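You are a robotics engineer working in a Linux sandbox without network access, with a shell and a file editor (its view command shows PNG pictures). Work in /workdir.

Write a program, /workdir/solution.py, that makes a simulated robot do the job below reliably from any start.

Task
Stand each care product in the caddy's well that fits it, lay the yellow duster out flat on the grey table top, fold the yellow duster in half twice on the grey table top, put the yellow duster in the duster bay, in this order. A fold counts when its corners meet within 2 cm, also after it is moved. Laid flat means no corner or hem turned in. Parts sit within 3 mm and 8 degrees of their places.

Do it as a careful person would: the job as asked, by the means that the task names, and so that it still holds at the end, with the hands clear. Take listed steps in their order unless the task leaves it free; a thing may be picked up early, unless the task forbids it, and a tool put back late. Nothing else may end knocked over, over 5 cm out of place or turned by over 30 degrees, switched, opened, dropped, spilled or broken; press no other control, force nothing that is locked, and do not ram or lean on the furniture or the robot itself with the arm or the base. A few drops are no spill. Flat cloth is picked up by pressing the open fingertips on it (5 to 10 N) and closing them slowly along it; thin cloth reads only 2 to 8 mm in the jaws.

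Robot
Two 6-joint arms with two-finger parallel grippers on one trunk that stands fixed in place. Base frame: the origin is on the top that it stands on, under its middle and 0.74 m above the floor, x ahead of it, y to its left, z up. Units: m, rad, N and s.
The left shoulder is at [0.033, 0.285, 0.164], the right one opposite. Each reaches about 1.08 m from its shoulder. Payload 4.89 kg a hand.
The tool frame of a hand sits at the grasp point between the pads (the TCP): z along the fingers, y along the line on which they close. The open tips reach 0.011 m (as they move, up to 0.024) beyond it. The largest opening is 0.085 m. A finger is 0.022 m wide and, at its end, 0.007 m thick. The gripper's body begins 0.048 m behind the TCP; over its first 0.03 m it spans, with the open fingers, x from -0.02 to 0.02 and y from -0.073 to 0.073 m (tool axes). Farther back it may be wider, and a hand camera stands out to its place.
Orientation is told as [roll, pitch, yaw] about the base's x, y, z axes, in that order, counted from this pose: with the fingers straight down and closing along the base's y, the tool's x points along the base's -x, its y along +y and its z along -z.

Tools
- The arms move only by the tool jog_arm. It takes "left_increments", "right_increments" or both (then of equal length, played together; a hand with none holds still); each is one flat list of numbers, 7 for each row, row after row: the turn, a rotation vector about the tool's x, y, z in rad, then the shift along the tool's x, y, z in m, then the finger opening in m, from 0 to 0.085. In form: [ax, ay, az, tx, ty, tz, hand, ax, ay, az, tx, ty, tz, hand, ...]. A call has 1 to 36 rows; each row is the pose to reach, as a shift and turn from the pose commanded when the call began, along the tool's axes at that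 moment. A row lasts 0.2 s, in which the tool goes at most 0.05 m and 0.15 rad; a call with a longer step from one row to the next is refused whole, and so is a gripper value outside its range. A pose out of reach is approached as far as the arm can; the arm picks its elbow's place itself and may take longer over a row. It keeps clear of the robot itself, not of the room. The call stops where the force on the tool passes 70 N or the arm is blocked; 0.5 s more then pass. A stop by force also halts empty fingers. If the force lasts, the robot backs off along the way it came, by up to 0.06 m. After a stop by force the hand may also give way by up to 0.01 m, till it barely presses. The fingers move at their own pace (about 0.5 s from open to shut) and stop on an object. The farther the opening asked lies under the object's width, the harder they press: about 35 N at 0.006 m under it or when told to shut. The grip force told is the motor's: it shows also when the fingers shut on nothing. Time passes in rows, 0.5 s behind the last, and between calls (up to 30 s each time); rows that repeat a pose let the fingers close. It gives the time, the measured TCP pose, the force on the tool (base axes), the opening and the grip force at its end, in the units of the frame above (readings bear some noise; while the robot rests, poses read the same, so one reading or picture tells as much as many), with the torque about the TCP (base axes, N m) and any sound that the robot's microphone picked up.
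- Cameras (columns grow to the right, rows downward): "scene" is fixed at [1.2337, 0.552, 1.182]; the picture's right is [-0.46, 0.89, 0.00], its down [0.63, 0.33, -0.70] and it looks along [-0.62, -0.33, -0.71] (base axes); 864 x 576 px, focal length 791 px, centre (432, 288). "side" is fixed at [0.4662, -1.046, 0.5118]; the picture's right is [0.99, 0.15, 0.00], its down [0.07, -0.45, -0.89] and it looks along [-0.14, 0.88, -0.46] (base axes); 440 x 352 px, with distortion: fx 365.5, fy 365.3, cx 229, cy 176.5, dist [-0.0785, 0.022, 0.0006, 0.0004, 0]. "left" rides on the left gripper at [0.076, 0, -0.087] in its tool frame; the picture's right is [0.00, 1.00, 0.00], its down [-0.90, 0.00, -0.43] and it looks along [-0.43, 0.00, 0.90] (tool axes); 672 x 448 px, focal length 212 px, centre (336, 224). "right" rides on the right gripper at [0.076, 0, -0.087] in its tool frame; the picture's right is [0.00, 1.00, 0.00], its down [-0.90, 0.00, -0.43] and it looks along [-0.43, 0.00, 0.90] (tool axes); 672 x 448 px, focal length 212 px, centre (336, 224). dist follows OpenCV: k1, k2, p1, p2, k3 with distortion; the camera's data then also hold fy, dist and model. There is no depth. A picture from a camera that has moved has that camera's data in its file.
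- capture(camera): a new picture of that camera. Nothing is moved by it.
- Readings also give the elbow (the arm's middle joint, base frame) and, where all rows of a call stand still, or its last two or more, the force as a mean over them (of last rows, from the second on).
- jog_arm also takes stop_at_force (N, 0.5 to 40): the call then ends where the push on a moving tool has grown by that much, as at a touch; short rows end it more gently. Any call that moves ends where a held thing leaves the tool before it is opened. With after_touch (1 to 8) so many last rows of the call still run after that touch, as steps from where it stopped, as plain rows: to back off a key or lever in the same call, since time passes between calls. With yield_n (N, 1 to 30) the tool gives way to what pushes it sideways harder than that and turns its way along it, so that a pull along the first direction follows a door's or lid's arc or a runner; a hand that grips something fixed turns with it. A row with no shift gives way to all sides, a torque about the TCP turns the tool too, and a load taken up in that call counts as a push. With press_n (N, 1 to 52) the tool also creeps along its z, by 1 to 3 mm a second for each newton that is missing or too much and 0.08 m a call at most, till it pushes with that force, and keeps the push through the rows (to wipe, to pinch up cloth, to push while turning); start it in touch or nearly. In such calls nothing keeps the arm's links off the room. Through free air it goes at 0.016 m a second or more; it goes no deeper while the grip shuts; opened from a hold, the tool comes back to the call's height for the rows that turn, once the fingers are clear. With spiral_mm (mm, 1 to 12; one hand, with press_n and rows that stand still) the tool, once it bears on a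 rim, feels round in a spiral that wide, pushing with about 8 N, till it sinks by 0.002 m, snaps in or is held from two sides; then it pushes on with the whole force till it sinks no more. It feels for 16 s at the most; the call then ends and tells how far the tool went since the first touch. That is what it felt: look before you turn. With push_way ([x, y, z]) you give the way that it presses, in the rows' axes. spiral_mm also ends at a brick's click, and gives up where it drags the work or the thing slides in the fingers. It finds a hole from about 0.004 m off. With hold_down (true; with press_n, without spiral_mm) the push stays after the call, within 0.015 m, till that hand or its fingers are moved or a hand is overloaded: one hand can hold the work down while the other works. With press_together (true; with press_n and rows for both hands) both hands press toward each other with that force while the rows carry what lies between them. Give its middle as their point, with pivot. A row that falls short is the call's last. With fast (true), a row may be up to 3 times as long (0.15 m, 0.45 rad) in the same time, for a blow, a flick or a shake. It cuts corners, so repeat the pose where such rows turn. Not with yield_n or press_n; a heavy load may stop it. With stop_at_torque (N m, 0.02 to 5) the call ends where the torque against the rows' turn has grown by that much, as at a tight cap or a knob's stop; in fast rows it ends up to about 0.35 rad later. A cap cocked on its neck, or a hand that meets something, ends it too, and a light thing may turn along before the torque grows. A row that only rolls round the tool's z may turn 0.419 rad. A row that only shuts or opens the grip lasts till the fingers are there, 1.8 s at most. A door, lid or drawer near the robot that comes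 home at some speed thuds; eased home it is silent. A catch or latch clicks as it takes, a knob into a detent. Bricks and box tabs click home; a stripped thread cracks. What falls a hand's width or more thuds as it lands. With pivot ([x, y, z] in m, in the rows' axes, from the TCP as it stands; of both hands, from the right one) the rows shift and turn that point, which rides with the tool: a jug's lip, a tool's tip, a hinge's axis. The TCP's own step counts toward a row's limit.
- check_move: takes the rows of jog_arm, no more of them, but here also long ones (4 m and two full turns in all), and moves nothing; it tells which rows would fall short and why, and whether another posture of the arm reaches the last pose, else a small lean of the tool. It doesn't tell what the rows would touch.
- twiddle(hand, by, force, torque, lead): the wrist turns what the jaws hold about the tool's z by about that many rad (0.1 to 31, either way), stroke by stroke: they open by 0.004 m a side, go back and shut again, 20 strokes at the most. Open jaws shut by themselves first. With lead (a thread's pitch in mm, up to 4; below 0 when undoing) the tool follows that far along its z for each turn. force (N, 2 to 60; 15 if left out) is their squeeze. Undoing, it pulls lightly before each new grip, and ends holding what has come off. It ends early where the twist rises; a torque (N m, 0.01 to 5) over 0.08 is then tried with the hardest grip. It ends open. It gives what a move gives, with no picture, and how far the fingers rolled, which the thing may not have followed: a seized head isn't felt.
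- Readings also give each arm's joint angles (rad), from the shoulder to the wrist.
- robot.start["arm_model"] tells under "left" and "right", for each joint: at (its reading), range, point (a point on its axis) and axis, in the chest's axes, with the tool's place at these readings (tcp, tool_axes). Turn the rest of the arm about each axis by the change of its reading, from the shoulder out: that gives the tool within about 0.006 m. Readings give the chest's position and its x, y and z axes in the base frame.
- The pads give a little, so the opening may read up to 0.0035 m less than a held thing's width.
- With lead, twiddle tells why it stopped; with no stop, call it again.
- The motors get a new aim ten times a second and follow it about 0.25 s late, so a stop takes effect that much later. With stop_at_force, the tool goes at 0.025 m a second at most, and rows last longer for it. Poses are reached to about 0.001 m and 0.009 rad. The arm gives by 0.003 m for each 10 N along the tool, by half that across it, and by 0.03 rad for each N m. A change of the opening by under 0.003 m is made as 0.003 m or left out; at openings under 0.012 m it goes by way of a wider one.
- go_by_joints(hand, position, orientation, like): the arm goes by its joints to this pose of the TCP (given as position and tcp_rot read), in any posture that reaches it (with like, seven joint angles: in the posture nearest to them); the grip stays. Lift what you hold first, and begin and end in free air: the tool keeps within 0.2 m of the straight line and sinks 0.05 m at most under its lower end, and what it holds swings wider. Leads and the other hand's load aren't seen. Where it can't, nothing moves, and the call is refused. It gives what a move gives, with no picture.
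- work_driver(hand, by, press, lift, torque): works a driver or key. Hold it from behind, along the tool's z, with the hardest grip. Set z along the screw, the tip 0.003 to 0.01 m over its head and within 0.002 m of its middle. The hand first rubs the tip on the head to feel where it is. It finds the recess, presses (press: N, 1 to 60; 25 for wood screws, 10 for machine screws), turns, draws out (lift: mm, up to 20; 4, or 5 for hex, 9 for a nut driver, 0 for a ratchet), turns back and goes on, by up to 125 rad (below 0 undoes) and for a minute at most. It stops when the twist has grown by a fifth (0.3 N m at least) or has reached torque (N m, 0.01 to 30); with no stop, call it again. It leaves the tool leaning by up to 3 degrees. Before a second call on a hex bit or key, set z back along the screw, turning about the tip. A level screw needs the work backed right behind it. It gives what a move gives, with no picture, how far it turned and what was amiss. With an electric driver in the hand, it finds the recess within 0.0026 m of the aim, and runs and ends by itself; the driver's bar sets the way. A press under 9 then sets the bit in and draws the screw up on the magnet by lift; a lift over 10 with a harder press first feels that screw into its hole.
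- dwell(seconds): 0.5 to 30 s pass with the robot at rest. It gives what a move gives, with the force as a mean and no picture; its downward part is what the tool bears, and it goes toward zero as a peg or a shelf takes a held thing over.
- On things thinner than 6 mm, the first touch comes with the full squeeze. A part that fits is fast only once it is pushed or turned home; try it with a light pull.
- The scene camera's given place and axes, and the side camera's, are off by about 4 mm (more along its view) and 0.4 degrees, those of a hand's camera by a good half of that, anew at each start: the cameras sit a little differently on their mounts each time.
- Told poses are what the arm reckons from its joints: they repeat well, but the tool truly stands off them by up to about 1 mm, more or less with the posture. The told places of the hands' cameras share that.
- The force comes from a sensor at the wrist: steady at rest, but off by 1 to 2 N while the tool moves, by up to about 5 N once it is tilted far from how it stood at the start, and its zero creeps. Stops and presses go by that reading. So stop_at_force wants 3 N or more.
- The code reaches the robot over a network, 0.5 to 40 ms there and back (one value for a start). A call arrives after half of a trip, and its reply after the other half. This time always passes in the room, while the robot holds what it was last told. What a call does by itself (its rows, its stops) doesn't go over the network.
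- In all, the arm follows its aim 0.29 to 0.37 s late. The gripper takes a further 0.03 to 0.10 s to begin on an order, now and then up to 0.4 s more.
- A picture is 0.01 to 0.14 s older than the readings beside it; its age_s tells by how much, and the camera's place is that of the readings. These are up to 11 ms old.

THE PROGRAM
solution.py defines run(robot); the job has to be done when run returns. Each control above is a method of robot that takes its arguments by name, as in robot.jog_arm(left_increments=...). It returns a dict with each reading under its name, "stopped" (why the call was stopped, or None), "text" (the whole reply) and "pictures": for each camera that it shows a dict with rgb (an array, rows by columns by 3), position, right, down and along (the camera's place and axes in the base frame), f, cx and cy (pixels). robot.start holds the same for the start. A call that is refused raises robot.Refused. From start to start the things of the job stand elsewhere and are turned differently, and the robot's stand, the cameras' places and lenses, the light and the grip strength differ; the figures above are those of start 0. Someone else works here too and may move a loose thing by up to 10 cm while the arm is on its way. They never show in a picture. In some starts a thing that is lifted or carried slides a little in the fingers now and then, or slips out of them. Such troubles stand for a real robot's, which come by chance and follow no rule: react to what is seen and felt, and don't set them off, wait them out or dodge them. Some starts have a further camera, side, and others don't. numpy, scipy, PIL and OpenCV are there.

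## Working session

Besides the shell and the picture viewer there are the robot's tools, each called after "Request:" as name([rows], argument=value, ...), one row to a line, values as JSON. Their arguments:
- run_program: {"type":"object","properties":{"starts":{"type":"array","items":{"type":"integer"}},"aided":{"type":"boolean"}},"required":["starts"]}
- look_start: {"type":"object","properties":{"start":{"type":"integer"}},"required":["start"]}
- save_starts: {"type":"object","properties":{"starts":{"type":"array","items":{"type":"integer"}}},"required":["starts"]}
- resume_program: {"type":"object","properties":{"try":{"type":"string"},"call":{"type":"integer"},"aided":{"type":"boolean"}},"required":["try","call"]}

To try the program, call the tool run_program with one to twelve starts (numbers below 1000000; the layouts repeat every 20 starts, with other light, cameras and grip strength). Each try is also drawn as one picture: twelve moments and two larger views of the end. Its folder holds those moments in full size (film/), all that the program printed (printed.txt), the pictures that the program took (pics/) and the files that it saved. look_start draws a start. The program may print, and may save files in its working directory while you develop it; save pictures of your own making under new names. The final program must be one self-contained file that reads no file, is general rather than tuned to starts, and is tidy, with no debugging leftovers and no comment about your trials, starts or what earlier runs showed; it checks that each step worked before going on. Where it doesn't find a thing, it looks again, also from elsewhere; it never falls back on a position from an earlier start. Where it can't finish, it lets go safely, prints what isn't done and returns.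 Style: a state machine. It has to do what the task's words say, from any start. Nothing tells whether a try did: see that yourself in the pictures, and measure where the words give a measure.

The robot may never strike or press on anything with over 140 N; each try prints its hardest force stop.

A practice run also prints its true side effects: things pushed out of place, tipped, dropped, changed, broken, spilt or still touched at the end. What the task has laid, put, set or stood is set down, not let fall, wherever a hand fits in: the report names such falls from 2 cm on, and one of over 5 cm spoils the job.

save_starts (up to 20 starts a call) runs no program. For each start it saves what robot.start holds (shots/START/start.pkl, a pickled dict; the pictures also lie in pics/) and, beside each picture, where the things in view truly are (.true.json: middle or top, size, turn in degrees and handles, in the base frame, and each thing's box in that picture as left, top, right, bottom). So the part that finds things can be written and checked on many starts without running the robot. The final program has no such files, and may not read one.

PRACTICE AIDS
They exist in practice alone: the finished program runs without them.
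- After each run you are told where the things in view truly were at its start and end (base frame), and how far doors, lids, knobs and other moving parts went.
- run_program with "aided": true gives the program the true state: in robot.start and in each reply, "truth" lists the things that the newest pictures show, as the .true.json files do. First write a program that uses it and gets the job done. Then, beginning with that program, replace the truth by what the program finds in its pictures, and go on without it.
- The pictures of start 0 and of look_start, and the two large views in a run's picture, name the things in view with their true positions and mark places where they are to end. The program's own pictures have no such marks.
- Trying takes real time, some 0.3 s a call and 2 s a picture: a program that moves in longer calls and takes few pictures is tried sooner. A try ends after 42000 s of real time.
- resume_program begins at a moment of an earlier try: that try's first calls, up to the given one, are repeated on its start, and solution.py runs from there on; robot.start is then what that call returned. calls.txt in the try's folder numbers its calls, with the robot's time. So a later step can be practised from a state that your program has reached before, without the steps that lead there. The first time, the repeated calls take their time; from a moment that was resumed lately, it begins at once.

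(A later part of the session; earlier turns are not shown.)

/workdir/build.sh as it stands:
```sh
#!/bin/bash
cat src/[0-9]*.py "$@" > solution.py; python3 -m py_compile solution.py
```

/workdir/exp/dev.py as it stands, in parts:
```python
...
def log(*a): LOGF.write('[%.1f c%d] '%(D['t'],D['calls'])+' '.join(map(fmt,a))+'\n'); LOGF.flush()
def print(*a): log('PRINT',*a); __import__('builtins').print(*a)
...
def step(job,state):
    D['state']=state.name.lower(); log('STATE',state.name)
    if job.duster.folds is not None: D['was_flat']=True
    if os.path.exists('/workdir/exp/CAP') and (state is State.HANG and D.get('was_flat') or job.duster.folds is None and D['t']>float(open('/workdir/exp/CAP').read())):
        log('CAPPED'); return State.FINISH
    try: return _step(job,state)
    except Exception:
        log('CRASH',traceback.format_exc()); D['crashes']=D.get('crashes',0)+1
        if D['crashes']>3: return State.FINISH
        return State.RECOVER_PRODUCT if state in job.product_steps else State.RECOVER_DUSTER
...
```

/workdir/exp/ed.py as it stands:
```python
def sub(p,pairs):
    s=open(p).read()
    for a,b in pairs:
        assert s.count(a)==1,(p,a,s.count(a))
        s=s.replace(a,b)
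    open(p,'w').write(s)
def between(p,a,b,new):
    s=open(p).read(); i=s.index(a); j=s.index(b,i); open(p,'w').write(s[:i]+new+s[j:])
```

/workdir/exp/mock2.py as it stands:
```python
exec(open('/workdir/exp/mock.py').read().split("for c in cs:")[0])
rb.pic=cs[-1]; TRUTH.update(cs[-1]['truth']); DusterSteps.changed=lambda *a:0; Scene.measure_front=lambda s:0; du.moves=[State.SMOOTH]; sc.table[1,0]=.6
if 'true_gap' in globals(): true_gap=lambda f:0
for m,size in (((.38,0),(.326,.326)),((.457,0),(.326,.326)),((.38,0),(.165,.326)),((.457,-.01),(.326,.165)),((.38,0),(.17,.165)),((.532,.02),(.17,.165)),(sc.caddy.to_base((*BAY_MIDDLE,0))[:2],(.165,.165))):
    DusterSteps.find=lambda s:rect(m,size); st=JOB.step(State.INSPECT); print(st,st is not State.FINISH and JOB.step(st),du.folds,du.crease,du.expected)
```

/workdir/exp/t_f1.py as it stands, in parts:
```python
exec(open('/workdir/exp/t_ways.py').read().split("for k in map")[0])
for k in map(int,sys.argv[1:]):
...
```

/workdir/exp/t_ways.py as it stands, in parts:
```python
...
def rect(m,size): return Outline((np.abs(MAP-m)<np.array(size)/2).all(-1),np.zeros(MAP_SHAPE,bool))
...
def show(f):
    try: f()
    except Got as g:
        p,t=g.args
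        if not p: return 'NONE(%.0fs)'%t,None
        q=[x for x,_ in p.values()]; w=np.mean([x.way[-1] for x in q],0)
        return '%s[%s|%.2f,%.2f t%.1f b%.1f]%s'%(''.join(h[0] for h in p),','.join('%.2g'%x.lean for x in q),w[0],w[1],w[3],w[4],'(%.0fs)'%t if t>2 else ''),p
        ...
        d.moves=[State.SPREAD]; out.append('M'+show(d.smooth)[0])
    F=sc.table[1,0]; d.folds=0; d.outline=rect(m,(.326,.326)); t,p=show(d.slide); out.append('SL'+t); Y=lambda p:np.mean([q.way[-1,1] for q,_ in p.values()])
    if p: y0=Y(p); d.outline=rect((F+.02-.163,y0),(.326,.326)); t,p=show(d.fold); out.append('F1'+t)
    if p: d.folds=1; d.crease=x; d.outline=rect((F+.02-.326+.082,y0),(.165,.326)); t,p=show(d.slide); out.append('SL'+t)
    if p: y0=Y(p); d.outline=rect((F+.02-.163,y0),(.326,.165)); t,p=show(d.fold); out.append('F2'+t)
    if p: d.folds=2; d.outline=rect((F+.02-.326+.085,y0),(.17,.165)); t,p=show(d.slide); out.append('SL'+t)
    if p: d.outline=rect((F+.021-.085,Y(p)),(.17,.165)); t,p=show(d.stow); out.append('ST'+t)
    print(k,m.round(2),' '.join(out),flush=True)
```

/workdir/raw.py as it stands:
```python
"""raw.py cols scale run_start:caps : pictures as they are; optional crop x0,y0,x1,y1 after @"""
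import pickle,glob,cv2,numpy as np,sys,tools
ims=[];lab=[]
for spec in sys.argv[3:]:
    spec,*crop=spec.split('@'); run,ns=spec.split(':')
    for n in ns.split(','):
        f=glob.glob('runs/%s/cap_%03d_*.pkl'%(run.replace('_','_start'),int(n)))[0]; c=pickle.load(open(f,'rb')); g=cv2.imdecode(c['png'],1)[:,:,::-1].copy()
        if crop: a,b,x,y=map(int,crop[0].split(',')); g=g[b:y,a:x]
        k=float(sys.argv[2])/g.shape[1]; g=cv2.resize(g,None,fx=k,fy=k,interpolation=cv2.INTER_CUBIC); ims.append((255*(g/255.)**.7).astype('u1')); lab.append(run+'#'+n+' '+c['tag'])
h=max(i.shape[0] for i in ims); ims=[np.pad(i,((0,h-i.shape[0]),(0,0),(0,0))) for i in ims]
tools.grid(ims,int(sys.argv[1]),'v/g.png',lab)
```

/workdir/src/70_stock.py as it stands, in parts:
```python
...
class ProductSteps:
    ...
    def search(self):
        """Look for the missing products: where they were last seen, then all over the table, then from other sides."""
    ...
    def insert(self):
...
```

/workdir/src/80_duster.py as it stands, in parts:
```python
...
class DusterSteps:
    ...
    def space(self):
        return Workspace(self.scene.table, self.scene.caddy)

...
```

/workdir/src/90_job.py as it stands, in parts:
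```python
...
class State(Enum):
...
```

```bash
cd /workdir; sed -i 's/d.folds=0; d.outline/d.folds=0; d.lengths=np.zeros(2); d.outline/; s/d.folds=1; d.crease=x;/d.folds=1; d.lengths=np.zeros(2); d.crease=x;/; s/d.folds=2; d.outline/d.folds=2; d.lengths=np.zeros(2); d.outline/; s/rect((F+.021-.085/rect((F+.031-.085/' exp/t_ways.py
python3 - <<'E'
s=open('exp/t_ways.py').read()
s=s.replace("    print(k,m.round(2)","    for off in ((0,-.025),(.025,0),(-.025,0),(0,.025)): d.outline=rect(d.space.bay+off,(.17,.165)); out.append('N'+show(d.nudge)[0][:5])\n    print(k,m.round(2)")
open('exp/t_ways.py','w').write(s)
E
python3 exp/t_ways.py 0 1 2 4 5 6 11 12; rm -f exp/TRUST_TRUTH; python3 - <<'E'
import sys; sys.path.insert(0,'exp')
from ed import *
sub('exp/dev.py',[("(state is State.HANG and D.get('was_flat') or job.duster.folds is None and D['t']>float(open('/workdir/exp/CAP').read()))","job.duster.folds is None and D['t']>float(open('/workdir/exp/CAP').read())")])
E
echo 760 > exp/CAP; ./build.sh exp/dev.py; PYTHONPATH=$PYTHONPATH:/workdir python3 exp/mock2.py | tail
```

```text
0 [0.38 0.  ] SLrl[0,0|0.58,0.00 t0.0 b0.0] F1rl[0.1,-0.1|0.31,0.00 t0.0 b-0.5] SLlr[0,0|0.46,-0.01 t-1.6 b0.0] F2rl[0.22,-0.22|0.31,-0.02 t0.0 b-0.5] SLr[0|0.59,0.02 t0.0 b0.0] STl[-0.35|0.44,0.44 t1.7 b0.5] Nl[0|0 Nl[0|0 Nl[0|0 Nl[0|0
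1 [ 0.38 -0.05] SLrl[0,0|0.58,-0.03 t0.0 b0.0] F1rl[0.1,-0.1|0.31,-0.03 t0.0 b-0.3] SLlr[0,0|0.46,-0.01 t-1.6 b0.0] F2rl[0.22,-0.22|0.31,-0.02 t0.0 b-0.5] SLr[0|0.59,0.02 t0.0 b0.0] STl[-0.35|0.44,0.34 t1.7 b0.5] Nl[0|0 Nl[0|0 Nl[0|0 Nl[0|0
2 [0.38 0.  ] SLrl[0,0|0.58,0.00 t0.0 b0.0] F1rl[0.1,-0.1|0.31,0.00 t0.0 b-0.5] SLlr[0,0|0.46,-0.01 t-1.6 b0.0] F2rl[0.22,-0.22|0.31,-0.02 t0.0 b-0.5] SLr[0|0.59,0.02 t0.0 b0.0] STl[-0.35|0.44,0.39 t1.7 b0.5] Nl[0|0 Nl[0|0 Nl[0|0 Nl[0|0
4 [0.38 0.  ] SLrl[0,0|0.58,0.00 t0.0 b0.0] F1rl[0.1,-0.1|0.31,0.00 t0.0 b-0.5] SLlr[0,0|0.46,-0.01 t-1.6 b0.0] F2rl[0.22,-0.22|0.31,-0.02 t0.0 b-0.5] SLr[0|0.59,0.02 t0.0 b0.0] STl[-0.35|0.44,0.49 t1.7 b0.5] Nl[0|0 Nl[0|0 Nl[0|0 Nl[0|0
5 [ 0.38 -0.05] SLrl[0,0|0.58,-0.03 t0.0 b0.0] F1rl[0.1,-0.1|0.31,-0.03 t0.0 b-0.3] SLlr[0,0|0.46,-0.01 t-1.6 b0.0] F2rl[0.22,-0.22|0.31,-0.02 t0.0 b-0.5] SLr[0|0.59,0.02 t0.0 b0.0] STl[-0.35|0.44,0.34 t1.7 b0.5] Nl[0|0 Nl[0|0 Nl[0|0 Nl[0|0
6 [ 0.38 -0.1 ] SLrl[0,0|0.58,-0.08 t0.0 b0.0] F1rl[0.1,-0.1|0.31,-0.08 t0.0 b-0.1] SLlr[0,0|0.46,-0.03 t-1.6 b0.0] F2rl[0.34,-0.34|0.31,-0.03 t0.0 b-0.5] SLr[0|0.59,-0.03 t0.0 b0.0] STr[0.35|0.44,0.29 t1.7 b0.1] Nl[0|0 Nl[0|0 Nl[0|0 Nl[0|0
11 [ 0.33 -0.05] SLrl[0,0|0.53,-0.03 t0.0 b0.0] F1rl[0.1,-0.1|0.26,-0.03 t0.0 b-0.1] SLlr[0,0|0.41,-0.01 t-1.6 b0.0] F2rl[0.22,-0.22|0.26,-0.02 t0.0 b-0.5] SLr[0|0.54,0.02 t0.0 b0.0] STl[0|0.39,0.34 t1.7 b0.5] Nl[0|0 Nl[0|0 Nl[0|0 Nl[0|0
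12 [0.38 0.  ] SLrl[0,0|0.58,0.00 t0.0 b0.0] F1rl[0.1,-0.1|0.31,0.00 t0.0 b-0.5] SLlr[0,0|0.46,-0.01 t-1.6 b0.0] F2rl[0.22,-0.22|0.31,-0.02 t0.0 b-0.5] SLr[0|0.59,0.02 t0.0 b0.0] STl[-0.35|0.44,0.49 t1.7 b0.5] Nl[0|0 Nl[0|0 Nl[0|0 Nl[0|0
State.SLIDE State.INSPECT 0 [0. 0.] [ 4.61000000e-01 -6.24500451e-17]
State.FOLD State.INSPECT 1 [ 1. -0.] [0.36509319 0.00435694]
State.SLIDE State.INSPECT 1 [ 6.123234e-17 -1.000000e+00] [ 0.4585 -0.015 ]
State.FOLD State.INSPECT 2 [ 1. -0.] [ 0.37364716 -0.00975   ]
State.SLIDE State.INSPECT 2 [1. 0.] [0.546 0.02 ]
State.SLIDE State.INSPECT 2 [1. 0.] [0.546 0.02 ]
State.FINISH False 2 [1. 0.] [0.44175 0.42975]
```

Request:
run_program(starts=[40,41,42,45,46,48,49,50,51,52,54,55], aided=true)

```text
start 40: the program ran to its end; ended at 786 s after 410 calls; force stops 0; side effects: none; picture: runs/084_start40/film.png
truly, at the start (base frame, m): oak oil bottle middle [0.355, -0.363, 0.053], turned -158.0 degrees; touch-up paint pot middle [0.231, -0.355, 0.03], turned -159.0 degrees; wax brush middle [0.225, -0.197, 0.053], turned 57.0 degrees; scratch pen middle [0.351, -0.144, 0.038], turned 113.0 degrees; beeswax tin middle [0.482, -0.249, 0.022], turned -26.0 degrees; glue bottle middle [0.417, -0.144, 0.044], turned -76.0 degrees; wax filler stick middle [0.134, -0.262, 0.03], turned 102.0 degrees; yellow duster middle [0.344, 0.078, 0.017], its own corners [[0.361, -0.015, 0.001], [0.313, 0.087, 0.001], [0.383, 0.188, 0.001], [0.458, 0.049, 0.001]], 32% lying open; grey table top top [0.25, 0.05, 0.0], turned 90.0 degrees; duster bay top [0.442, 0.38, 0.006], turned 90.0 degrees; oak caddy middle [0.385, 0.38, 0.017], turned 90.0 degrees
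truly, at the end (base frame, m): oak oil bottle middle [0.251, 0.299, 0.059], turned 171.0 degrees; touch-up paint pot middle [0.254, 0.457, 0.036], turned 125.0 degrees; wax brush middle [0.243, 0.355, 0.059], turned -81.0 degrees; scratch pen middle [0.242, 0.4, 0.044], turned 98.0 degrees; beeswax tin middle [0.302, 0.38, 0.028], turned -27.0 degrees; glue bottle middle [0.311, 0.305, 0.05], turned -76.0 degrees; wax filler stick middle [0.313, 0.453, 0.036], turned -90.0 degrees; yellow duster middle [0.444, 0.371, 0.01], its own corners [[0.515, 0.282, 0.01], [0.514, 0.284, 0.008], [0.517, 0.285, 0.007], [0.52, 0.307, 0.019]], 27% lying open; grey table top top [0.25, 0.05, 0.0], turned 90.0 degrees; duster bay top [0.442, 0.38, 0.006], turned 90.0 degrees; oak caddy middle [0.385, 0.38, 0.017], turned 90.0 degrees
The duster does not lie true, so it is opened again.
hang: the duster was not pinched
Done.

start 41: the program ran to its end; ended at 769 s after 389 calls; force stops 0; side effects: none; picture: runs/084_start41/film.png
truly, at the start (base frame, m): oak oil bottle middle [0.281, -0.473, 0.053], turned -138.0 degrees; touch-up paint pot middle [0.498, -0.323, 0.03], turned 171.0 degrees; wax brush middle [0.267, -0.316, 0.053], turned 103.0 degrees; scratch pen middle [0.266, -0.375, 0.038], turned 127.0 degrees; beeswax tin middle [0.499, -0.442, 0.022], turned 138.0 degrees; glue bottle middle [0.426, -0.198, 0.044], turned 28.0 degrees; wax filler stick middle [0.312, -0.22, 0.03], turned -69.0 degrees; yellow duster middle [0.341, -0.062, 0.016], its own corners [[0.328, -0.17, 0.001], [0.311, -0.055, 0.001], [0.404, 0.032, 0.001], [0.418, -0.141, 0.001]], 30% lying open; grey table top top [0.25, -0.05, 0.0], turned 90.0 degrees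; duster bay top [0.442, 0.28, 0.006], turned 90.0 degrees; oak caddy middle [0.385, 0.28, 0.017], turned 90.0 degrees
truly, at the end (base frame, m): oak oil bottle middle [0.251, 0.2, 0.059], turned 147.0 degrees; touch-up paint pot middle [0.254, 0.357, 0.036], turned -116.0 degrees; wax brush middle [0.243, 0.255, 0.059], turned 134.0 degrees; scratch pen middle [0.242, 0.299, 0.044], turned -69.0 degrees; beeswax tin middle [0.305, 0.28, 0.028], turned -57.0 degrees; glue bottle middle [0.311, 0.205, 0.05], turned 29.0 degrees; wax filler stick middle [0.313, 0.354, 0.036], turned 0.0 degrees; yellow duster middle [0.448, 0.272, 0.01], its own corners [[0.523, 0.207, 0.011], [0.528, 0.183, 0.011], [0.528, 0.184, 0.008], [0.523, 0.211, 0.021]], 27% lying open; grey table top top [0.25, -0.05, 0.0], turned 90.0 degrees; duster bay top [0.442, 0.28, 0.006], turned 90.0 degrees
The duster does not lie true, so it is opened again.
The duster does not lie true, so it is opened again.
Not done: the duster is not folded and in its bay

start 42: the program ran to its end; ended at 633 s after 330 calls; force stops 0; side effects: none; picture: runs/084_start42/film.png
truly, at the start (base frame, m): oak oil bottle middle [0.52, -0.145, 0.053], turned 140.0 degrees; touch-up paint pot middle [0.353, -0.387, 0.03], turned -45.0 degrees; wax brush middle [0.181, -0.35, 0.053], turned 73.0 degrees; scratch pen middle [0.292, -0.212, 0.038], turned 110.0 degrees; beeswax tin middle [0.474, -0.289, 0.022], turned -105.0 degrees; glue bottle middle [0.452, -0.472, 0.044], turned -3.0 degrees; wax filler stick middle [0.33, -0.12, 0.03], turned -78.0 degrees; yellow duster middle [0.399, -0.011, 0.019], its own corners [[0.429, -0.122, 0.001], [0.403, 0.028, 0.001], [0.437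, 0.101, 0.001], [0.483, -0.059, 0.002]], 28% lying open; grey table top top [0.25, 0.0, 0.0], turned 90.0 degrees; duster bay top [0.442, 0.33, 0.006], turned 90.0 degrees; oak caddy middle [0.385, 0.33, 0.017], turned 90.0 degrees
truly, at the end (base frame, m): oak oil bottle middle [0.251, 0.25, 0.059], turned 141.0 degrees; touch-up paint pot middle [0.255, 0.407, 0.036], turned -46.0 degrees; wax brush middle [0.243, 0.305, 0.059], turned 73.0 degrees; scratch pen middle [0.241, 0.349, 0.044], turned 89.0 degrees; beeswax tin middle [0.302, 0.33, 0.028], turned -116.0 degrees; glue bottle middle [0.311, 0.256, 0.05], turned 177.0 degrees; wax filler stick middle [0.313, 0.404, 0.036], turned -90.0 degrees; yellow duster middle [0.443, 0.336, 0.013], its own corners [[0.515, 0.247, 0.007], [0.52, 0.268, 0.013], [0.518, 0.262, 0.014], [0.517, 0.259, 0.012]], 25% lying open; grey table top top [0.25, 0.0, 0.0], turned 90.0 degrees; duster bay top [0.442, 0.33, 0.006], turned 90.0 degrees; oak caddy middle [0.385, 0.33, 0.017], turned 90.0 degrees
carry: stopped in row 2 (right hand): the held thing left the tool; the commanded pose is now the measured one
pick: the beeswax tin is not between the fingers
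open_out: stopped in row 4 (left hand): the held thing left the tool; the commanded pose is now the measured one
open_out: stopped in row 4 (right hand): the held thing left the tool; the commanded pose is now the measured one
fold: stopped in row 11 (left hand): the held thing left the tool; the commanded pose is now the measured one
Done.

start 45: the program ran to its end; ended at 651 s after 409 calls; force stops 0; side effects: care duster on the floor; picture: runs/084_start45/film.png
truly, at the start (base frame, m): oak oil bottle middle [0.279, -0.2, 0.053], turned 74.0 degrees; touch-up paint pot middle [0.421, -0.256, 0.03], turned -4.0 degrees; wax brush middle [0.327, -0.27, 0.053], turned 63.0 degrees; scratch pen middle [0.372, -0.379, 0.038], turned 97.0 degrees; beeswax tin middle [0.329, -0.523, 0.022], turned -34.0 degrees; glue bottle middle [0.537, -0.227, 0.044], turned 46.0 degrees; wax filler stick middle [0.26, -0.347, 0.03], turned -128.0 degrees; yellow duster middle [0.385, -0.033, 0.018], its own corners [[0.437, -0.129, 0.001], [0.351, -0.035, 0.001], [0.364, 0.086, 0.001], [0.481, -0.068, 0.001]], 32% lying open; grey table top top [0.25, -0.05, 0.0], turned 90.0 degrees; duster bay top [0.442, 0.28, 0.006], turned 90.0 degrees; oak caddy middle [0.385, 0.28, 0.017], turned 90.0 degrees
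truly, at the end (base frame, m): oak oil bottle middle [0.251, 0.199, 0.059], turned 103.0 degrees; touch-up paint pot middle [0.254, 0.356, 0.036], turned 70.0 degrees; wax brush middle [0.242, 0.254, 0.059], turned 41.0 degrees; scratch pen middle [0.243, 0.298, 0.044], turned 148.0 degrees; beeswax tin middle [0.304, 0.279, 0.028], turned 131.0 degrees; glue bottle middle [0.311, 0.205, 0.05], turned 50.0 degrees; wax filler stick middle [0.313, 0.353, 0.036], turned 180.0 degrees; yellow duster middle [0.687, -0.04, -0.725], its own corners [[0.748, -0.037, -0.739], [0.638, -0.115, -0.733], [0.616, 0.066, -0.739], [0.653, -0.021, -0.739]], 25% lying open; grey table top top [0.25, -0.05, 0.0], turned 90.0 degrees; duster bay top [0.442, 0.279, 0.006], turned 90.0 degrees
spread: the duster has slipped
inspect: the duster was not found
inspect: the duster was not found
inspect: the duster was not found
inspect: the duster was not found
inspect: the duster was not found
inspect: the duster was not found
inspect: the duster was not found
inspect: the duster was not found
inspect: the duster was not found
inspect: the duster was not found
inspect: the duster was not found
inspect: the duster was not found
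inspect: the duster was not found
inspect: the duster was not found
inspect: the duster was not found
inspect: the duster was not found
inspect: the duster was not found
inspect: the duster was not found
inspect: the duster was not found
inspect: the duster was not found
Not done: the duster is not folded and in its bay

start 46: the program ran to its end; ended at 863 s after 437 calls; force stops 0; side effects: none; picture: runs/084_start46/film.png
truly, at the start (base frame, m): oak oil bottle middle [0.444, -0.329, 0.053], turned -136.0 degrees; touch-up paint pot middle [0.146, -0.545, 0.03], turned 138.0 degrees; wax brush middle [0.313, -0.429, 0.053], turned 87.0 degrees; scratch pen middle [0.32, -0.254, 0.038], turned 112.0 degrees; beeswax tin middle [0.476, -0.518, 0.022], turned -129.0 degrees; glue bottle middle [0.46, -0.42, 0.044], turned -55.0 degrees; wax filler stick middle [0.262, -0.314, 0.03], turned -49.0 degrees; yellow duster middle [0.33, -0.073, 0.017], its own corners [[0.364, -0.161, 0.001], [0.283, -0.088, 0.001], [0.336, 0.046, 0.001], [0.435, -0.114, 0.001]], 33% lying open; grey table top top [0.25, -0.1, 0.0], turned 90.0 degrees; duster bay top [0.442, 0.23, 0.006], turned 90.0 degrees; oak caddy middle [0.385, 0.23, 0.017], turned 90.0 degrees
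truly, at the end (base frame, m): oak oil bottle middle [0.25, 0.149, 0.059], turned -128.0 degrees; touch-up paint pot middle [0.254, 0.308, 0.036], turned 138.0 degrees; wax brush middle [0.241, 0.206, 0.059], turned 117.0 degrees; scratch pen middle [0.24, 0.249, 0.044], turned -173.0 degrees; beeswax tin middle [0.303, 0.23, 0.028], turned 36.0 degrees; glue bottle middle [0.309, 0.157, 0.05], turned -56.0 degrees; wax filler stick middle [0.312, 0.305, 0.036], turned 180.0 degrees; yellow duster middle [0.451, 0.231, 0.012], its own corners [[0.531, 0.168, 0.022], [0.528, 0.172, 0.017], [0.535, 0.148, 0.007], [0.527, 0.169, 0.022]], 26% lying open; grey table top top [0.25, -0.1, 0.0], turned 90.0 degrees; duster bay top [0.441, 0.229, 0.006], turned 90.0 degrees
The duster does not lie true, so it is opened again.
hang: stopped in row 18 (right hand): the held thing left the tool; the commanded pose is now the measured one
smooth: the duster cannot be reached
Done.

start 48: the program ran to its end; ended at 466 s after 251 calls; force stops 0; side effects: none; picture: runs/084_start48/film.png
truly, at the start (base frame, m): oak oil bottle middle [0.321, -0.401, 0.053], turned 15.0 degrees; touch-up paint pot middle [0.511, -0.334, 0.03], turned 162.0 degrees; wax brush middle [0.264, -0.372, 0.053], turned 51.0 degrees; scratch pen middle [0.239, -0.312, 0.038], turned 74.0 degrees; beeswax tin middle [0.543, -0.213, 0.022], turned -133.0 degrees; glue bottle middle [0.409, -0.283, 0.044], turned 17.0 degrees; wax filler stick middle [0.476, -0.119, 0.03], turned -71.0 degrees; yellow duster middle [0.407, 0.006, 0.016], its own corners [[0.422, -0.107, 0.001], [0.354, 0.022, 0.001], [0.417, 0.135, 0.001], [0.462, -0.026, 0.001]], 32% lying open; grey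 table top top [0.25, 0.0, 0.0], turned 90.0 degrees; duster bay top [0.442, 0.33, 0.006], turned 90.0 degrees; oak caddy middle [0.385, 0.33, 0.017], turned 90.0 degrees
truly, at the end (base frame, m): oak oil bottle middle [0.251, 0.25, 0.059], turned 14.0 degrees; touch-up paint pot middle [0.255, 0.407, 0.036], turned 162.0 degrees; wax brush middle [0.244, 0.305, 0.059], turned -23.0 degrees; scratch pen middle [0.243, 0.349, 0.044], turned -61.0 degrees; beeswax tin middle [0.302, 0.33, 0.028], turned -148.0 degrees; glue bottle middle [0.311, 0.256, 0.05], turned 17.0 degrees; wax filler stick middle [0.312, 0.404, 0.036], turned -90.0 degrees; yellow duster middle [0.434, 0.337, 0.011], its own corners [[0.364, 0.261, 0.01], [0.359, 0.263, 0.009], [0.358, 0.24, 0.011], [0.363, 0.268, 0.012]], 27% lying open; grey table top top [0.25, 0.0, 0.0], turned 90.0 degrees; duster bay top [0.442, 0.33, 0.006], turned 90.0 degrees; oak caddy middle [0.385, 0.33, 0.017], turned 90.0 degrees
Done.

start 49: the program ran to its end; ended at 769 s after 374 calls; force stops 0; side effects: none; picture: runs/084_start49/film.png
truly, at the start (base frame, m): oak oil bottle middle [0.325, -0.1, 0.053], turned -41.0 degrees; touch-up paint pot middle [0.185, -0.28, 0.03], turned -134.0 degrees; wax brush middle [0.305, -0.271, 0.053], turned 70.0 degrees; scratch pen middle [0.29, -0.193, 0.038], turned 112.0 degrees; beeswax tin middle [0.488, -0.211, 0.022], turned 31.0 degrees; glue bottle middle [0.516, -0.354, 0.044], turned 125.0 degrees; wax filler stick middle [0.552, -0.082, 0.03], turned -147.0 degrees; yellow duster middle [0.333, 0.126, 0.017], its own corners [[0.388, 0.047, 0.001], [0.321, 0.132, 0.001], [0.316, 0.247, 0.001], [0.425, 0.115, 0.001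]], 28% lying open; grey table top top [0.25, 0.1, 0.0], turned 90.0 degrees; duster bay top [0.442, 0.43, 0.006], turned 90.0 degrees; oak caddy middle [0.385, 0.43, 0.017], turned 90.0 degrees
truly, at the end (base frame, m): oak oil bottle middle [0.25, 0.35, 0.059], turned -163.0 degrees; touch-up paint pot middle [0.254, 0.508, 0.036], turned 132.0 degrees; wax brush middle [0.243, 0.404, 0.059], turned 130.0 degrees; scratch pen middle [0.242, 0.45, 0.044], turned 83.0 degrees; beeswax tin middle [0.302, 0.43, 0.028], turned 33.0 degrees; glue bottle middle [0.31, 0.356, 0.05], turned 125.0 degrees; wax filler stick middle [0.312, 0.504, 0.036], turned 180.0 degrees; yellow duster middle [0.322, 0.016, 0.007], its own corners [[0.208, -0.148, 0.001], [0.481, -0.058, 0.001], [0.253, 0.116, 0.017], [0.209, 0.127, 0.001]], 56% lying open; grey table top top [0.25, 0.1, 0.0], turned 90.0 degrees; duster bay top [0.442, 0.43, 0.006], turned 90.0 degrees; oak caddy middle [0.385, 0.43, 0.017], turned 90.0 degrees
The duster does not lie true, so it is opened again.
Not done: the duster is not folded and in its bay

start 50: the program ran to its end; ended at 840 s after 421 calls; force stops 0; side effects: none; picture: runs/084_start50/film.png
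truly, at the start (base frame, m): oak oil bottle middle [0.313, -0.079, 0.053], turned -147.0 degrees; touch-up paint pot middle [0.263, -0.335, 0.03], turned 166.0 degrees; wax brush middle [0.225, -0.222, 0.053], turned 124.0 degrees; scratch pen middle [0.24, -0.126, 0.038], turned 97.0 degrees; beeswax tin middle [0.418, -0.107, 0.022], turned 99.0 degrees; glue bottle middle [0.538, -0.092, 0.044], turned 142.0 degrees; wax filler stick middle [0.496, -0.314, 0.03], turned -71.0 degrees; yellow duster middle [0.436, 0.143, 0.02], its own corners [[0.462, 0.054, 0.001], [0.422, 0.156, 0.004], [0.444, 0.268, 0.001], [0.536, 0.12, 0.001]], 30% lying open; grey table top top [0.25, 0.1, 0.0], turned 90.0 degrees; duster bay top [0.442, 0.43, 0.006], turned 90.0 degrees; oak caddy middle [0.385, 0.43, 0.017], turned 90.0 degrees
truly, at the end (base frame, m): oak oil bottle middle [0.251, 0.349, 0.059], turned 91.0 degrees; touch-up paint pot middle [0.254, 0.507, 0.036], turned -105.0 degrees; wax brush middle [0.244, 0.404, 0.059], turned -102.0 degrees; scratch pen middle [0.242, 0.45, 0.044], turned 82.0 degrees; beeswax tin middle [0.303, 0.431, 0.028], turned 100.0 degrees; glue bottle middle [0.31, 0.355, 0.05], turned 143.0 degrees; wax filler stick middle [0.312, 0.504, 0.036], turned -90.0 degrees; yellow duster middle [0.45, 0.42, 0.011], its own corners [[0.529, 0.355, 0.013], [0.533, 0.365, 0.016], [0.53, 0.332, 0.007], [0.527, 0.332, 0.009]], 27% lying open; grey table top top [0.25, 0.1, 0.0], turned 90.0 degrees; duster bay top [0.442, 0.43, 0.006], turned 90.0 degrees; oak caddy middle [0.385, 0.43, 0.017], turned 90.0 degrees
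stow: the duster was not pinched
stow: the duster was not pinched
stow: the duster was not pinched
stow: the duster was not pinched
The duster does not lie true, so it is opened again.
The duster does not lie true, so it is opened again.
Not done: the duster is not folded and in its bay

start 51: the program ran to its end; ended at 594 s after 314 calls; force stops 0; side effects: none; picture: runs/084_start51/film.png
truly, at the start (base frame, m): oak oil bottle middle [0.408, -0.476, 0.053], turned -52.0 degrees; touch-up paint pot middle [0.288, -0.262, 0.03], turned 153.0 degrees; wax brush middle [0.268, -0.381, 0.053], turned 59.0 degrees; scratch pen middle [0.197, -0.365, 0.038], turned 81.0 degrees; beeswax tin middle [0.411, -0.15, 0.022], turned -136.0 degrees; glue bottle middle [0.449, -0.316, 0.044], turned -154.0 degrees; wax filler stick middle [0.404, -0.218, 0.03], turned 101.0 degrees; yellow duster middle [0.258, -0.029, 0.017], its own corners [[0.294, -0.12, 0.001], [0.226, -0.026, 0.001], [0.251, 0.09, 0.001], [0.367, -0.067, 0.001]], 32% lying open; grey table top top [0.2, -0.05, 0.0], turned 90.0 degrees; duster bay top [0.392, 0.28, 0.006], turned 90.0 degrees
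truly, at the end (base frame, m): oak oil bottle middle [0.201, 0.2, 0.059], turned 27.0 degrees; touch-up paint pot middle [0.204, 0.356, 0.036], turned -58.0 degrees; wax brush middle [0.193, 0.256, 0.059], turned -17.0 degrees; scratch pen middle [0.192, 0.299, 0.044], turned -39.0 degrees; beeswax tin middle [0.252, 0.28, 0.028], turned -168.0 degrees; glue bottle middle [0.26, 0.206, 0.05], turned -147.0 degrees; wax filler stick middle [0.264, 0.354, 0.036], turned -90.0 degrees; yellow duster middle [0.395, 0.284, 0.011], its own corners [[0.317, 0.203, 0.007], [0.328, 0.209, 0.018], [0.329, 0.202, 0.016], [0.318, 0.202, 0.008]], 26% lying open; grey table top top [0.2, -0.05, 0.0], turned 90.0 degrees; duster bay top [0.392, 0.28, 0.006], turned 90.0 degrees
insert: the paint pot does not go into its well
Done.

start 52: the program ran to its end; ended at 812 s after 423 calls; force stops 0; side effects: none; picture: runs/084_start52/film.png
truly, at the start (base frame, m): oak oil bottle middle [0.383, -0.061, 0.053], turned -118.0 degrees; touch-up paint pot middle [0.145, -0.306, 0.03], turned -52.0 degrees; wax brush middle [0.168, -0.218, 0.053], turned 121.0 degrees; scratch pen middle [0.302, -0.106, 0.038], turned 117.0 degrees; beeswax tin middle [0.432, -0.203, 0.022], turned -14.0 degrees; glue bottle middle [0.275, -0.05, 0.044], turned 140.0 degrees; wax filler stick middle [0.504, -0.038, 0.03], turned -3.0 degrees; yellow duster middle [0.374, 0.08, 0.017], its own corners [[0.412, -0.008, 0.001], [0.342, 0.078, 0.001], [0.371, 0.205, 0.001], [0.475, 0.038, 0.001]], 35% lying open; grey table top top [0.25, 0.1, 0.0], turned 90.0 degrees; duster bay top [0.442, 0.43, 0.006], turned 90.0 degrees; oak caddy middle [0.385, 0.43, 0.017], turned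 90.0 degrees
truly, at the end (base frame, m): oak oil bottle middle [0.25, 0.35, 0.059], turned 114.0 degrees; touch-up paint pot middle [0.255, 0.508, 0.036], turned 144.0 degrees; wax brush middle [0.244, 0.405, 0.059], turned -88.0 degrees; scratch pen middle [0.242, 0.45, 0.044], turned 107.0 degrees; beeswax tin middle [0.302, 0.43, 0.028], turned -14.0 degrees; glue bottle middle [0.31, 0.357, 0.05], turned 142.0 degrees; wax filler stick middle [0.312, 0.504, 0.036], turned 0.0 degrees; yellow duster middle [0.445, 0.429, 0.011], its own corners [[0.369, 0.333, 0.007], [0.373, 0.359, 0.016], [0.373, 0.356, 0.014], [0.375, 0.351, 0.009]], 27% lying open; grey table top top [0.25, 0.1, 0.0], turned 90.0 degrees; duster bay top [0.442, 0.43, 0.006], turned 90.0 degrees; oak caddy middle [0.385, 0.43, 0.017], turned 90.0 degrees
pick: the paint pot was not gripped
pick: the right hand fell short
fold: the duster was not pinched
fold: the duster was not pinched
fold: the duster was not pinched
fold: the duster was not pinched
The duster does not lie true, so it is opened again.
Done.

start 54: the program ran to its end; ended at 771 s after 363 calls; force stops 0; side effects: none; picture: runs/084_start54/film.png
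truly, at the start (base frame, m): oak oil bottle middle [0.55, -0.243, 0.053], turned -20.0 degrees; touch-up paint pot middle [0.436, -0.305, 0.03], turned -174.0 degrees; wax brush middle [0.187, -0.215, 0.053], turned 101.0 degrees; scratch pen middle [0.191, -0.164, 0.038], turned 62.0 degrees; beeswax tin middle [0.256, -0.054, 0.022], turned -102.0 degrees; glue bottle middle [0.379, -0.175, 0.044], turned 144.0 degrees; wax filler stick middle [0.127, -0.174, 0.03], turned 41.0 degrees; yellow duster middle [0.322, 0.076, 0.021], its own corners [[0.367, 0.017, 0.001], [0.308, 0.087, 0.002], [0.308, 0.188, 0.002], [0.371, 0.034, 0.022]], 27% lying open; grey table top top [0.25, 0.1, 0.0], turned 90.0 degrees; duster bay top [0.442, 0.43, 0.006], turned 90.0 degrees; oak caddy middle [0.385, 0.43, 0.017], turned 90.0 degrees
truly, at the end (base frame, m): oak oil bottle middle [0.252, 0.35, 0.059], turned -140.0 degrees; touch-up paint pot middle [0.254, 0.507, 0.036], turned -173.0 degrees; wax brush middle [0.244, 0.404, 0.059], turned -124.0 degrees; scratch pen middle [0.243, 0.45, 0.044], turned -14.0 degrees; beeswax tin middle [0.303, 0.43, 0.028], turned -102.0 degrees; glue bottle middle [0.311, 0.356, 0.05], turned 144.0 degrees; wax filler stick middle [0.313, 0.504, 0.036], turned -180.0 degrees; yellow duster middle [0.423, 0.045, 0.006], its own corners [[0.246, 0.179, 0.001], [0.507, 0.105, 0.019], [0.479, -0.154, 0.001], [0.535, 0.11, 0.022]], 47% lying open; grey table top top [0.25, 0.1, 0.0], turned 90.0 degrees; duster bay top [0.442, 0.43, 0.006], turned 90.0 degrees; oak caddy middle [0.385, 0.43, 0.017], turned 90.0 degrees
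Not done: the duster is not folded and in its bay

start 55: the program ran to its end; ended at 766 s after 387 calls; force stops 0; side effects: none; picture: runs/084_start55/film.png
truly, at the start (base frame, m): oak oil bottle middle [0.316, -0.141, 0.053], turned 62.0 degrees; touch-up paint pot middle [0.06, -0.239, 0.03], turned 119.0 degrees; wax brush middle [0.213, -0.249, 0.053], turned 72.0 degrees; scratch pen middle [0.329, -0.285, 0.038], turned 102.0 degrees; beeswax tin middle [0.445, -0.109, 0.022], turned 121.0 degrees; glue bottle middle [0.264, -0.274, 0.044], turned 101.0 degrees; wax filler stick middle [0.182, -0.196, 0.03], turned 135.0 degrees; yellow duster middle [0.383, 0.017, 0.018], its own corners [[0.452, -0.056, 0.001], [0.378, 0.03, 0.004], [0.347, 0.131, 0.001], [0.468, 0.006, 0.001]], 28% lying open; grey table top top [0.25, 0.0, 0.0], turned 90.0 degrees; duster bay top [0.442, 0.33, 0.006], turned 90.0 degrees; oak caddy middle [0.385, 0.33, 0.017], turned 90.0 degrees
truly, at the end (base frame, m): oak oil bottle middle [0.251, 0.249, 0.059], turned 59.0 degrees; touch-up paint pot middle [0.255, 0.408, 0.036], turned 29.0 degrees; wax brush middle [0.244, 0.304, 0.059], turned 88.0 degrees; scratch pen middle [0.242, 0.349, 0.044], turned 148.0 degrees; beeswax tin middle [0.302, 0.331, 0.028], turned 108.0 degrees; glue bottle middle [0.311, 0.256, 0.05], turned 152.0 degrees; wax filler stick middle [0.313, 0.404, 0.036], turned 180.0 degrees; yellow duster middle [0.362, -0.025, 0.002], its own corners [[0.199, 0.138, 0.001], [0.515, 0.137, 0.001], [0.522, -0.182, 0.001], [0.22, -0.156, 0.001]], 96% lying open; grey table top top [0.25, 0.0, 0.0], turned 90.0 degrees; duster bay top [0.442, 0.33, 0.006], turned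 90.0 degrees; oak caddy middle [0.385, 0.33, 0.017], turned 90.0 degrees
carry: stopped in row 2 (right hand): the held thing left the tool; the commanded pose is now the measured one
carry: stopped in row 3 (left hand): the held thing left the tool; the commanded pose is now the measured one
spread: the duster was not pinched
Not done: the duster is not folded and in its bay
```

```bash
cd /workdir; python3 exp/t_ply.py 084; grep -H "RESULT stow 2 pinched" runs/084_*/log.txt | cut -c6-140
```

```text
084_start40 F1 g2 top-bottom [[-1, -1, 2], [1, 2, 1]] | F2 g9 side +1 [[-1, 0, 1], [-5, 0, 3], [3, 3, 5]] | BAY g84! side +1 [[0, 2, 3], [0, -1, 8], [52, 56, -26]] | F1 g5 top-bottom [[-2, -1, 4], [5, 0, 2]] | F2 g13 side -1 [[0, 5, 2], [-5, 3, 3], [5, 5, 11]] | BAY g27 side -1 [[-1, 3, 1], [-3, 2, 3], [22, -3, 12]]
084_start41 F1 g8 top-bottom [[7, -2, 2], [-1, 0, 2]] | F2 g12 side -1 [[1, -1, 2], [-3, 7, 3], [6, -1, 3]] | BAY g28! side -1 [[-1, -1, 2], [17, 5, 3], [27, 0, 5]] | F1 g4 top-bottom [[3, -2, 2], [1, 2, 3]] | F2 g15 side -1 [[-1, 0, 2], [6, 3, 3], [9, 1, 12]] | BAY g30! side -1 [[-1, 0, 3], [23, 5, 3], [27, 5, 13]]
084_start42 F1 g6 top-bottom [[3, -2, 0], [3, -3, 4]] | F2 g12 side -1 [[3, 4, 5], [1, 8, 7], [8, 5, 7]] | BAY g22 side -1 [[12, -2, 5], [15, -3, 7], [21, -5, 6]]
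084_start46 F1 g10 top-bottom [[3, 1, 2], [3, -2, 9]] | F2 g9 side +1 [[2, -3, 1], [5, -5, 3], [7, -4, 4]] | BAY g42! side +1 [[0, -1, 2], [14, 1, -3], [30, 27, -7]] | F1 g18 top-bottom [[-4, 2, 4], [11, -10, 11]] | F2 g21 side -1 [[10, 11, 11], [1, 7, 19], [6, 9, 18]] | BAY g27 side -1 [[24, 7, 10], [20, 4, 15], [21, 8, 15]]
084_start48 F1 g6 top-bottom [[0, 6, 0], [1, -3, 2]] | F2 g8 side +1 [[6, -1, 1], [0, -5, 2], [7, -3, 3]] | BAY g28 side +1 [[23, -2, -2], [20, -6, -1], [27, -6, 1]]
084_start49 F1 g7 top-bottom [[6, -3, 1], [-2, -2, 1]] | F2 g11 side -1 [[2, -2, 1], [-2, 8, 4], [4, 5, 4]] | BAY g26! side -1 [[1, 0, 4], [19, 12, 6], [23, 10, 6]]
084_start50 F1 g6 top-bottom [[6, 1, 0], [-1, -5, 1]] | F2 g10 side -1 [[3, -2, 1], [2, 8, 4], [5, 3, 4]] | F1 g7 top-bottom [[4, -1, 1], [5, -3, 3]] | F2 g15 side -1 [[2, 5, 2], [3, 7, 5], [10, 2, 11]] | BAY g34! side -1 [[0, 3, 2], [23, 1, 6], [33, -3, 9]]
084_start51 F1 g3 top-bottom [[0, -2, 2], [1, 2, 1]] | F2 g9 side +1 [[-2, 1, 1], [-6, -3, 6], [-2, -2, 7]] | BAY g17 side +1 [[-1, -1, 1], [-1, -12, 9], [6, -11, 11]]
084_start52 F1 g12 top-bottom [[7, 6, 7], [3, -2, 2]] | F2 g11 side +1 [[2, -5, 2], [6, -4, 5], [8, -3, 7]] | BAY g28 side +1 [[18, -6, 2], [23, -4, 7], [26, -4, 9]]
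084_start40/log.txt:[495.2 c266] RESULT stow 2 pinched w [1.7] [[14, 7, -1], [1, -1, 0], [0, 0, 0], [0, -1, 0]]
084_start40/log.txt:[769.8 c401] RESULT stow 2 pinched w [10.9] [[1, 0, 0], [1, 0, 0], [1, 1, 0], [5, 1, 0]]
084_start41/log.txt:[452.0 c239] RESULT stow 2 pinched w [2.5] [[3, 2, 0], [4, 2, -1], [4, 2, 0], [6, 2, 1]]
084_start41/log.txt:[751.4 c380] RESULT stow 2 pinched w [4.7] [[7, 0, 0], [4, 0, 1], [5, 0, 0], [8, 1, 0]]
084_start42/log.txt:[615.0 c321] RESULT stow 2 pinched w [5.1] [[6, 1, 0], [6, 1, 0], [6, 1, 0], [5, 1, 0]]
084_start46/log.txt:[421.6 c229] RESULT stow 2 pinched w [2.7] [[12, 1, 0], [10, 0, 0], [9, 2, 0], [10, 2, 0]]
084_start46/log.txt:[840.3 c427] RESULT stow 2 pinched w [4.3] [[7, 1, 0], [7, 1, 0], [6, 0, 0], [8, 1, -1]]
084_start48/log.txt:[439.6 c235] RESULT stow 2 pinched w [3.2] [[6, 1, 1], [5, 1, 0], [5, 1, 0], [6, 0, 0]]
084_start49/log.txt:[488.4 c259] RESULT stow 2 pinched w [5.3] [[4, 0, 0], [4, 1, 0], [8, 3, 1], [9, 3, 1]]
084_start50/log.txt:[435.5 c235] RESULT stow 2 pinched w [0.0] [[0, 0, 0], [0, 0, 0], [0, 0, 0], [3, 0, 0]]
084_start50/log.txt:[455.0 c244] RESULT stow 2 pinched w [0.4] [[0, 0, 0], [0, 0, 0], [0, 0, 0], [0, 0, 0]]
084_start50/log.txt:[473.8 c253] RESULT stow 2 pinched w [0.0] [[0, 0, 0], [0, 0, 0], [0, 0, 0], [0, 0, 0]]
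084_start50/log.txt:[491.5 c262] RESULT stow 2 pinched w [0.0] [[0, 0, 0], [0, 0, 0], [0, 0, 0], [0, 0, 0]]
084_start50/log.txt:[824.4 c412] RESULT stow 2 pinched w [4.3] [[4, 1, 0], [5, 1, -3], [3, 1, 0], [3, 0, 0]]
084_start51/log.txt:[572.8 c305] RESULT stow 2 pinched w [5.3] [[4, -8, 0], [7, -10, -1], [7, -9, -2], [5, -8, 1]]
084_start52/log.txt:[791.6 c414] RESULT stow 2 pinched w [4.3] [[4, 1, 0], [5, 2, 0], [3, 1, 0], [3, 1, 0]]
```

```bash
cd /workdir; for k in 40 41 42 45 46 48 49 50 51 52 54 55; do echo -n "$k: "; python3 - <<E
import re
o=[]
for l in open('runs/084_start$k/log.txt'):
    m=re.match(r'\[([\d.]+) c(\d+)\] STATE (\w+)',l)
    if m and m[3] in 'HANG OPEN_OUT SPREAD SMOOTH SLIDE FOLD STOW NUDGE RECOVER_DUSTER'.split():
        o.append({'HANG':'H','OPEN_OUT':'O','SPREAD':'S','SMOOTH':'M','SLIDE':'sl','FOLD':'F','STOW':'ST','NUDGE':'N','RECOVER_DUSTER':'!'}[m[3]]+('@%s/%d'%(m[2],float(m[1])) if not o or m[3] in('FOLD','STOW') else ''))
    m=re.search(r'find .*? area ([\d.]+)',l)
    if m and o and o[-1][0] in 'HOSM!' and not o[-1].startswith('ST'): o[-1]+='(%d)'%(100*float(m[1]))
print(' '.join(o))
E
done
```

```text
40: H@132/219(68) O(56) S(86) M(94) M(101) S(98) M(103) M(103) sl F@218/399 sl F@240/442 sl ST@261/484 H(23) H !(25) H(40) O(49) S(100) M(102) M(103) sl F@353/676 sl F@375/717 sl ST@396/759
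41: H@129/224(75) O(68) S(102) M(103) M(104) sl F@190/353 sl F@212/396 sl ST@234/439 H(19) H(42) O(43) S(83) S(100) M(103) M(104) sl F@331/658 sl F@353/703 sl ST@375/740 H
42: H@144/243(50) O !(49) H(50) O !(50) H(29) O(41) S(50) S(102) M(103) M(104) sl F@263/495 sl F@285/543 !(52) F@294/561 sl ST@316/603
45: H@135/236(33) O(29) H(29) H(38) O(52) S ! ! ! ! ! ! ! ! ! ! ! ! ! ! ! ! ! ! ! !
46: H@130/215(55) O(56) S(101) M(102) sl F@182/333 sl F@203/374 sl ST@224/410 H(20) H(22) H !(16) H(39) O(51) S(86) M(86) M !(86) S(101) M(101) M(101) S(102) M(102) M(103) sl F@379/745 sl F@401/794 sl ST@422/829
48: H@126/205(50) O(47) S(100) M(102) M(103) sl F@186/332 sl F@208/380 sl ST@230/423 N
49: H@133/218(56) O(63) S(92) M(91) M(99) S(100) M(103) sl F@211/383 sl F@233/425 sl ST@254/471 H(17) H(29) H(30) S(23) H(27) O(30) S(57) S
50: H@129/214(62) O(65) S(99) M(102) M(104) sl F@188/341 sl F@209/383 sl ST@230/424 !(23) ST@239/442 !(23) ST@248/462 !(23) ST@257/480 !(23) H(35) S(24) H(47) O(48) S(66) S(103) M(103) M(104) sl F@365/723 sl F@386/767 sl ST@407/809 H
51: H@177/315(57) O(64) S(103) M(103) M(103) S(103) M(104) sl F@257/484 sl F@279/526 sl ST@300/562
52: H@146/243(25) H(32) O(33) S(54) S(79) S(94) M(97) M(103) sl F@246/459 !(99) F@256/478 !(99) F@266/494 !(99) F@276/511 !(99) H(48) O(61) S(99) M(102) M(102) S(103) M(103) sl F@365/701 sl F@387/744 sl ST@409/781
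54: H@133/215(41) O(30) S(38) S(45) H(34) S(35) S(47) H(31) S(39) S(42) H(46) O(35) S(38) S(49) H(28) H(37) O(45) S
55: H@197/342(34) O(36) S(43) S(43) H(28) O(29) H(67) O(44) S(48) S !(51) H(32) O(48) S(55) S(97) M(99) M(99) S
```

```bash
cd /workdir; n(){ ls runs/084_start$1 | grep "$2" | sed -n "${3:-1}p" | cut -c5-7 | sed 's/^0*//'; }; a=$(n 48 'stow.pkl'); b=$(n 50 'stow.pkl'); c=$(n 52 'fold.pkl'); echo $a $b $c; python3 raw.py 4 440 084_48:$a,$((a+1)),$((a+2)),$((a+3))@150,60,520,380 084_50:$b,$((b+1))@150,60,520,380 084_52:$c,$((c+1))@150,60,520,380; grep -n "c24[3-9]\]\|c25[0-2]\]" runs/084_start52/log.txt | cut -c1-330
```

```text
75 76 70
450:[455.5 c243]   jog 3  stopped in row 3 (left hand): the held thing left the tool; the commanded pose is now the measured one l [0.5835, 0.1053, 0.085, -0.005, -0.003, 0.002] w 0.0803 F [0.2, -0.4, -0.5] r [0.5839, -0.1065, 0.0853, 0.003, -0.003, -0.002] w 0.0803 F [0.7, -0.4, -1.3]
451:[456.4 c244]   jog 1   l [0.5835, 0.1043, 0.0915, -0.005, -0.002, 0.002] w 0.0803 F [0.7, -0.3, -0.6] r [0.5833, -0.1057, 0.0913, 0.003, -0.002, -0.003] w 0.0803 F [0.4, -0.2, -1.0]
452:[456.4 c244] STATE INSPECT
453:[459.5 c245]   jog 12   l [0.5006, 0.4998, 0.3999, -0.005, -0.004, -0.002] w 0.0853 F [0.3, -0.6, -0.2] r [0.4666, -0.0002, 0.3872, 0.002, -0.002, -0.003] w 0.0853 F [1.0, -0.8, -1.4]
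454:[459.5 c246]   cap 69 right inspect
455:[459.5 c246]   find 0.4s area 0.994 cut 0.00 sides [324.0, 305.0, 322.0, 317.0] dent 3 corners [[[0.302, -0.164], 89], [[0.611, -0.16], 91], [[0.622, 0.164], 80], [[0.3, 0.162], 90]] TRUE 0.98 0.007 [[0.297, 0.162, 0.001], [0.621, 0.162, -0.007], [0.616, -0.157, -0.013], [0.302, -0.163, 0.007]] pairs [315.0, 319.0, 324.0, 32
456:[459.5 c246] FOLDED? 0 True gap 0 sides [324.0, 305.0, 322.0, 317.0] dent 3 top 0.007 [[297, 162, 1], [621, 162, -7], [616, -157, -13], [302, -163, 7]]
457:[459.5 c246] STATE FOLD
458:[459.5 c246]   landings 0.0s holds [[609.0, -139.0], [609.0, 140.0]] corners [[302.0, -164.0], [298.0, 161.0]] -> [[314.0, -142.0], [312.0, 139.0]]
459:[459.5 c246]   best_plan 0.0s [[right, [0.609, -0.1393], [-1.0, -0.0051], 0.1, [0.6272, -0.1416, 0.023, 1.5007, -0.0659, 0.8525], [0.3034, -0.1433, 0.0349, 1.6249, -0.09, -0.452]], [left, [0.609, 0.14], [-1.0, -0.0051], -0.1, [0.6272, 0.1426, 0.023, -1.4904, -0.0659, -0.8525], [0.3018, 0.1408, 0.0349, -1.6039, -0.09, 0.452]]
460:[464.3 c247]   jog 13   l [0.6653, 0.1426, 0.0561, -1.5, -0.066, -0.852] w 0.0785 F [0.6, -1.1, -1.5] r [0.6641, -0.1414, 0.0549, 1.501, -0.063, 0.85] w 0.0785 F [1.2, 0.5, -0.9]
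461:[464.3 c248]   cap 70 right fold
462:[464.3 c248]   changed 0.0s 0.0292
463:[466.8 c249]   jog 3   l [0.6008, 0.1419, -0.0018, -1.5, -0.066, -0.852] w 0.0785 F [0.6, -1.2, -1.2] r [0.6006, -0.1413, -0.0014, 1.501, -0.063, 0.85] w 0.0785 F [2.8, 0.2, -1.1]
464:[471.0 c250]   jog 14   l [0.6277, 0.1427, 0.0237, -1.5, -0.066, -0.85] w 0.0014 F [0.1, -1.0, -1.6] r [0.6278, -0.1418, 0.0231, 1.501, -0.063, 0.848] w 0.0 F [0.9, 0.4, -1.4]
465:[471.0 c251]   cap 71 left fold_pinched
466:[471.0 c251] RESULT fold 0 pinched w [0.0, 1.4] [[0, 0, 0], [-4, -2, 21], [-4, 0, -1], [0, 0, 0]]
467:[471.0 c251] PRINT fold: the duster was not pinched
468:[471.0 c251] STATE RECOVER_DUSTER
469:[472.5 c252]   jog 1   l [0.6277, 0.1428, 0.0237, -1.5, -0.066, -0.85] w 0.0781 F [0.5, -1.1, -1.7] r [0.6278, -0.1418, 0.0231, 1.501, -0.063, 0.848] w 0.0785 F [1.3, 0.5, -1.1]
```

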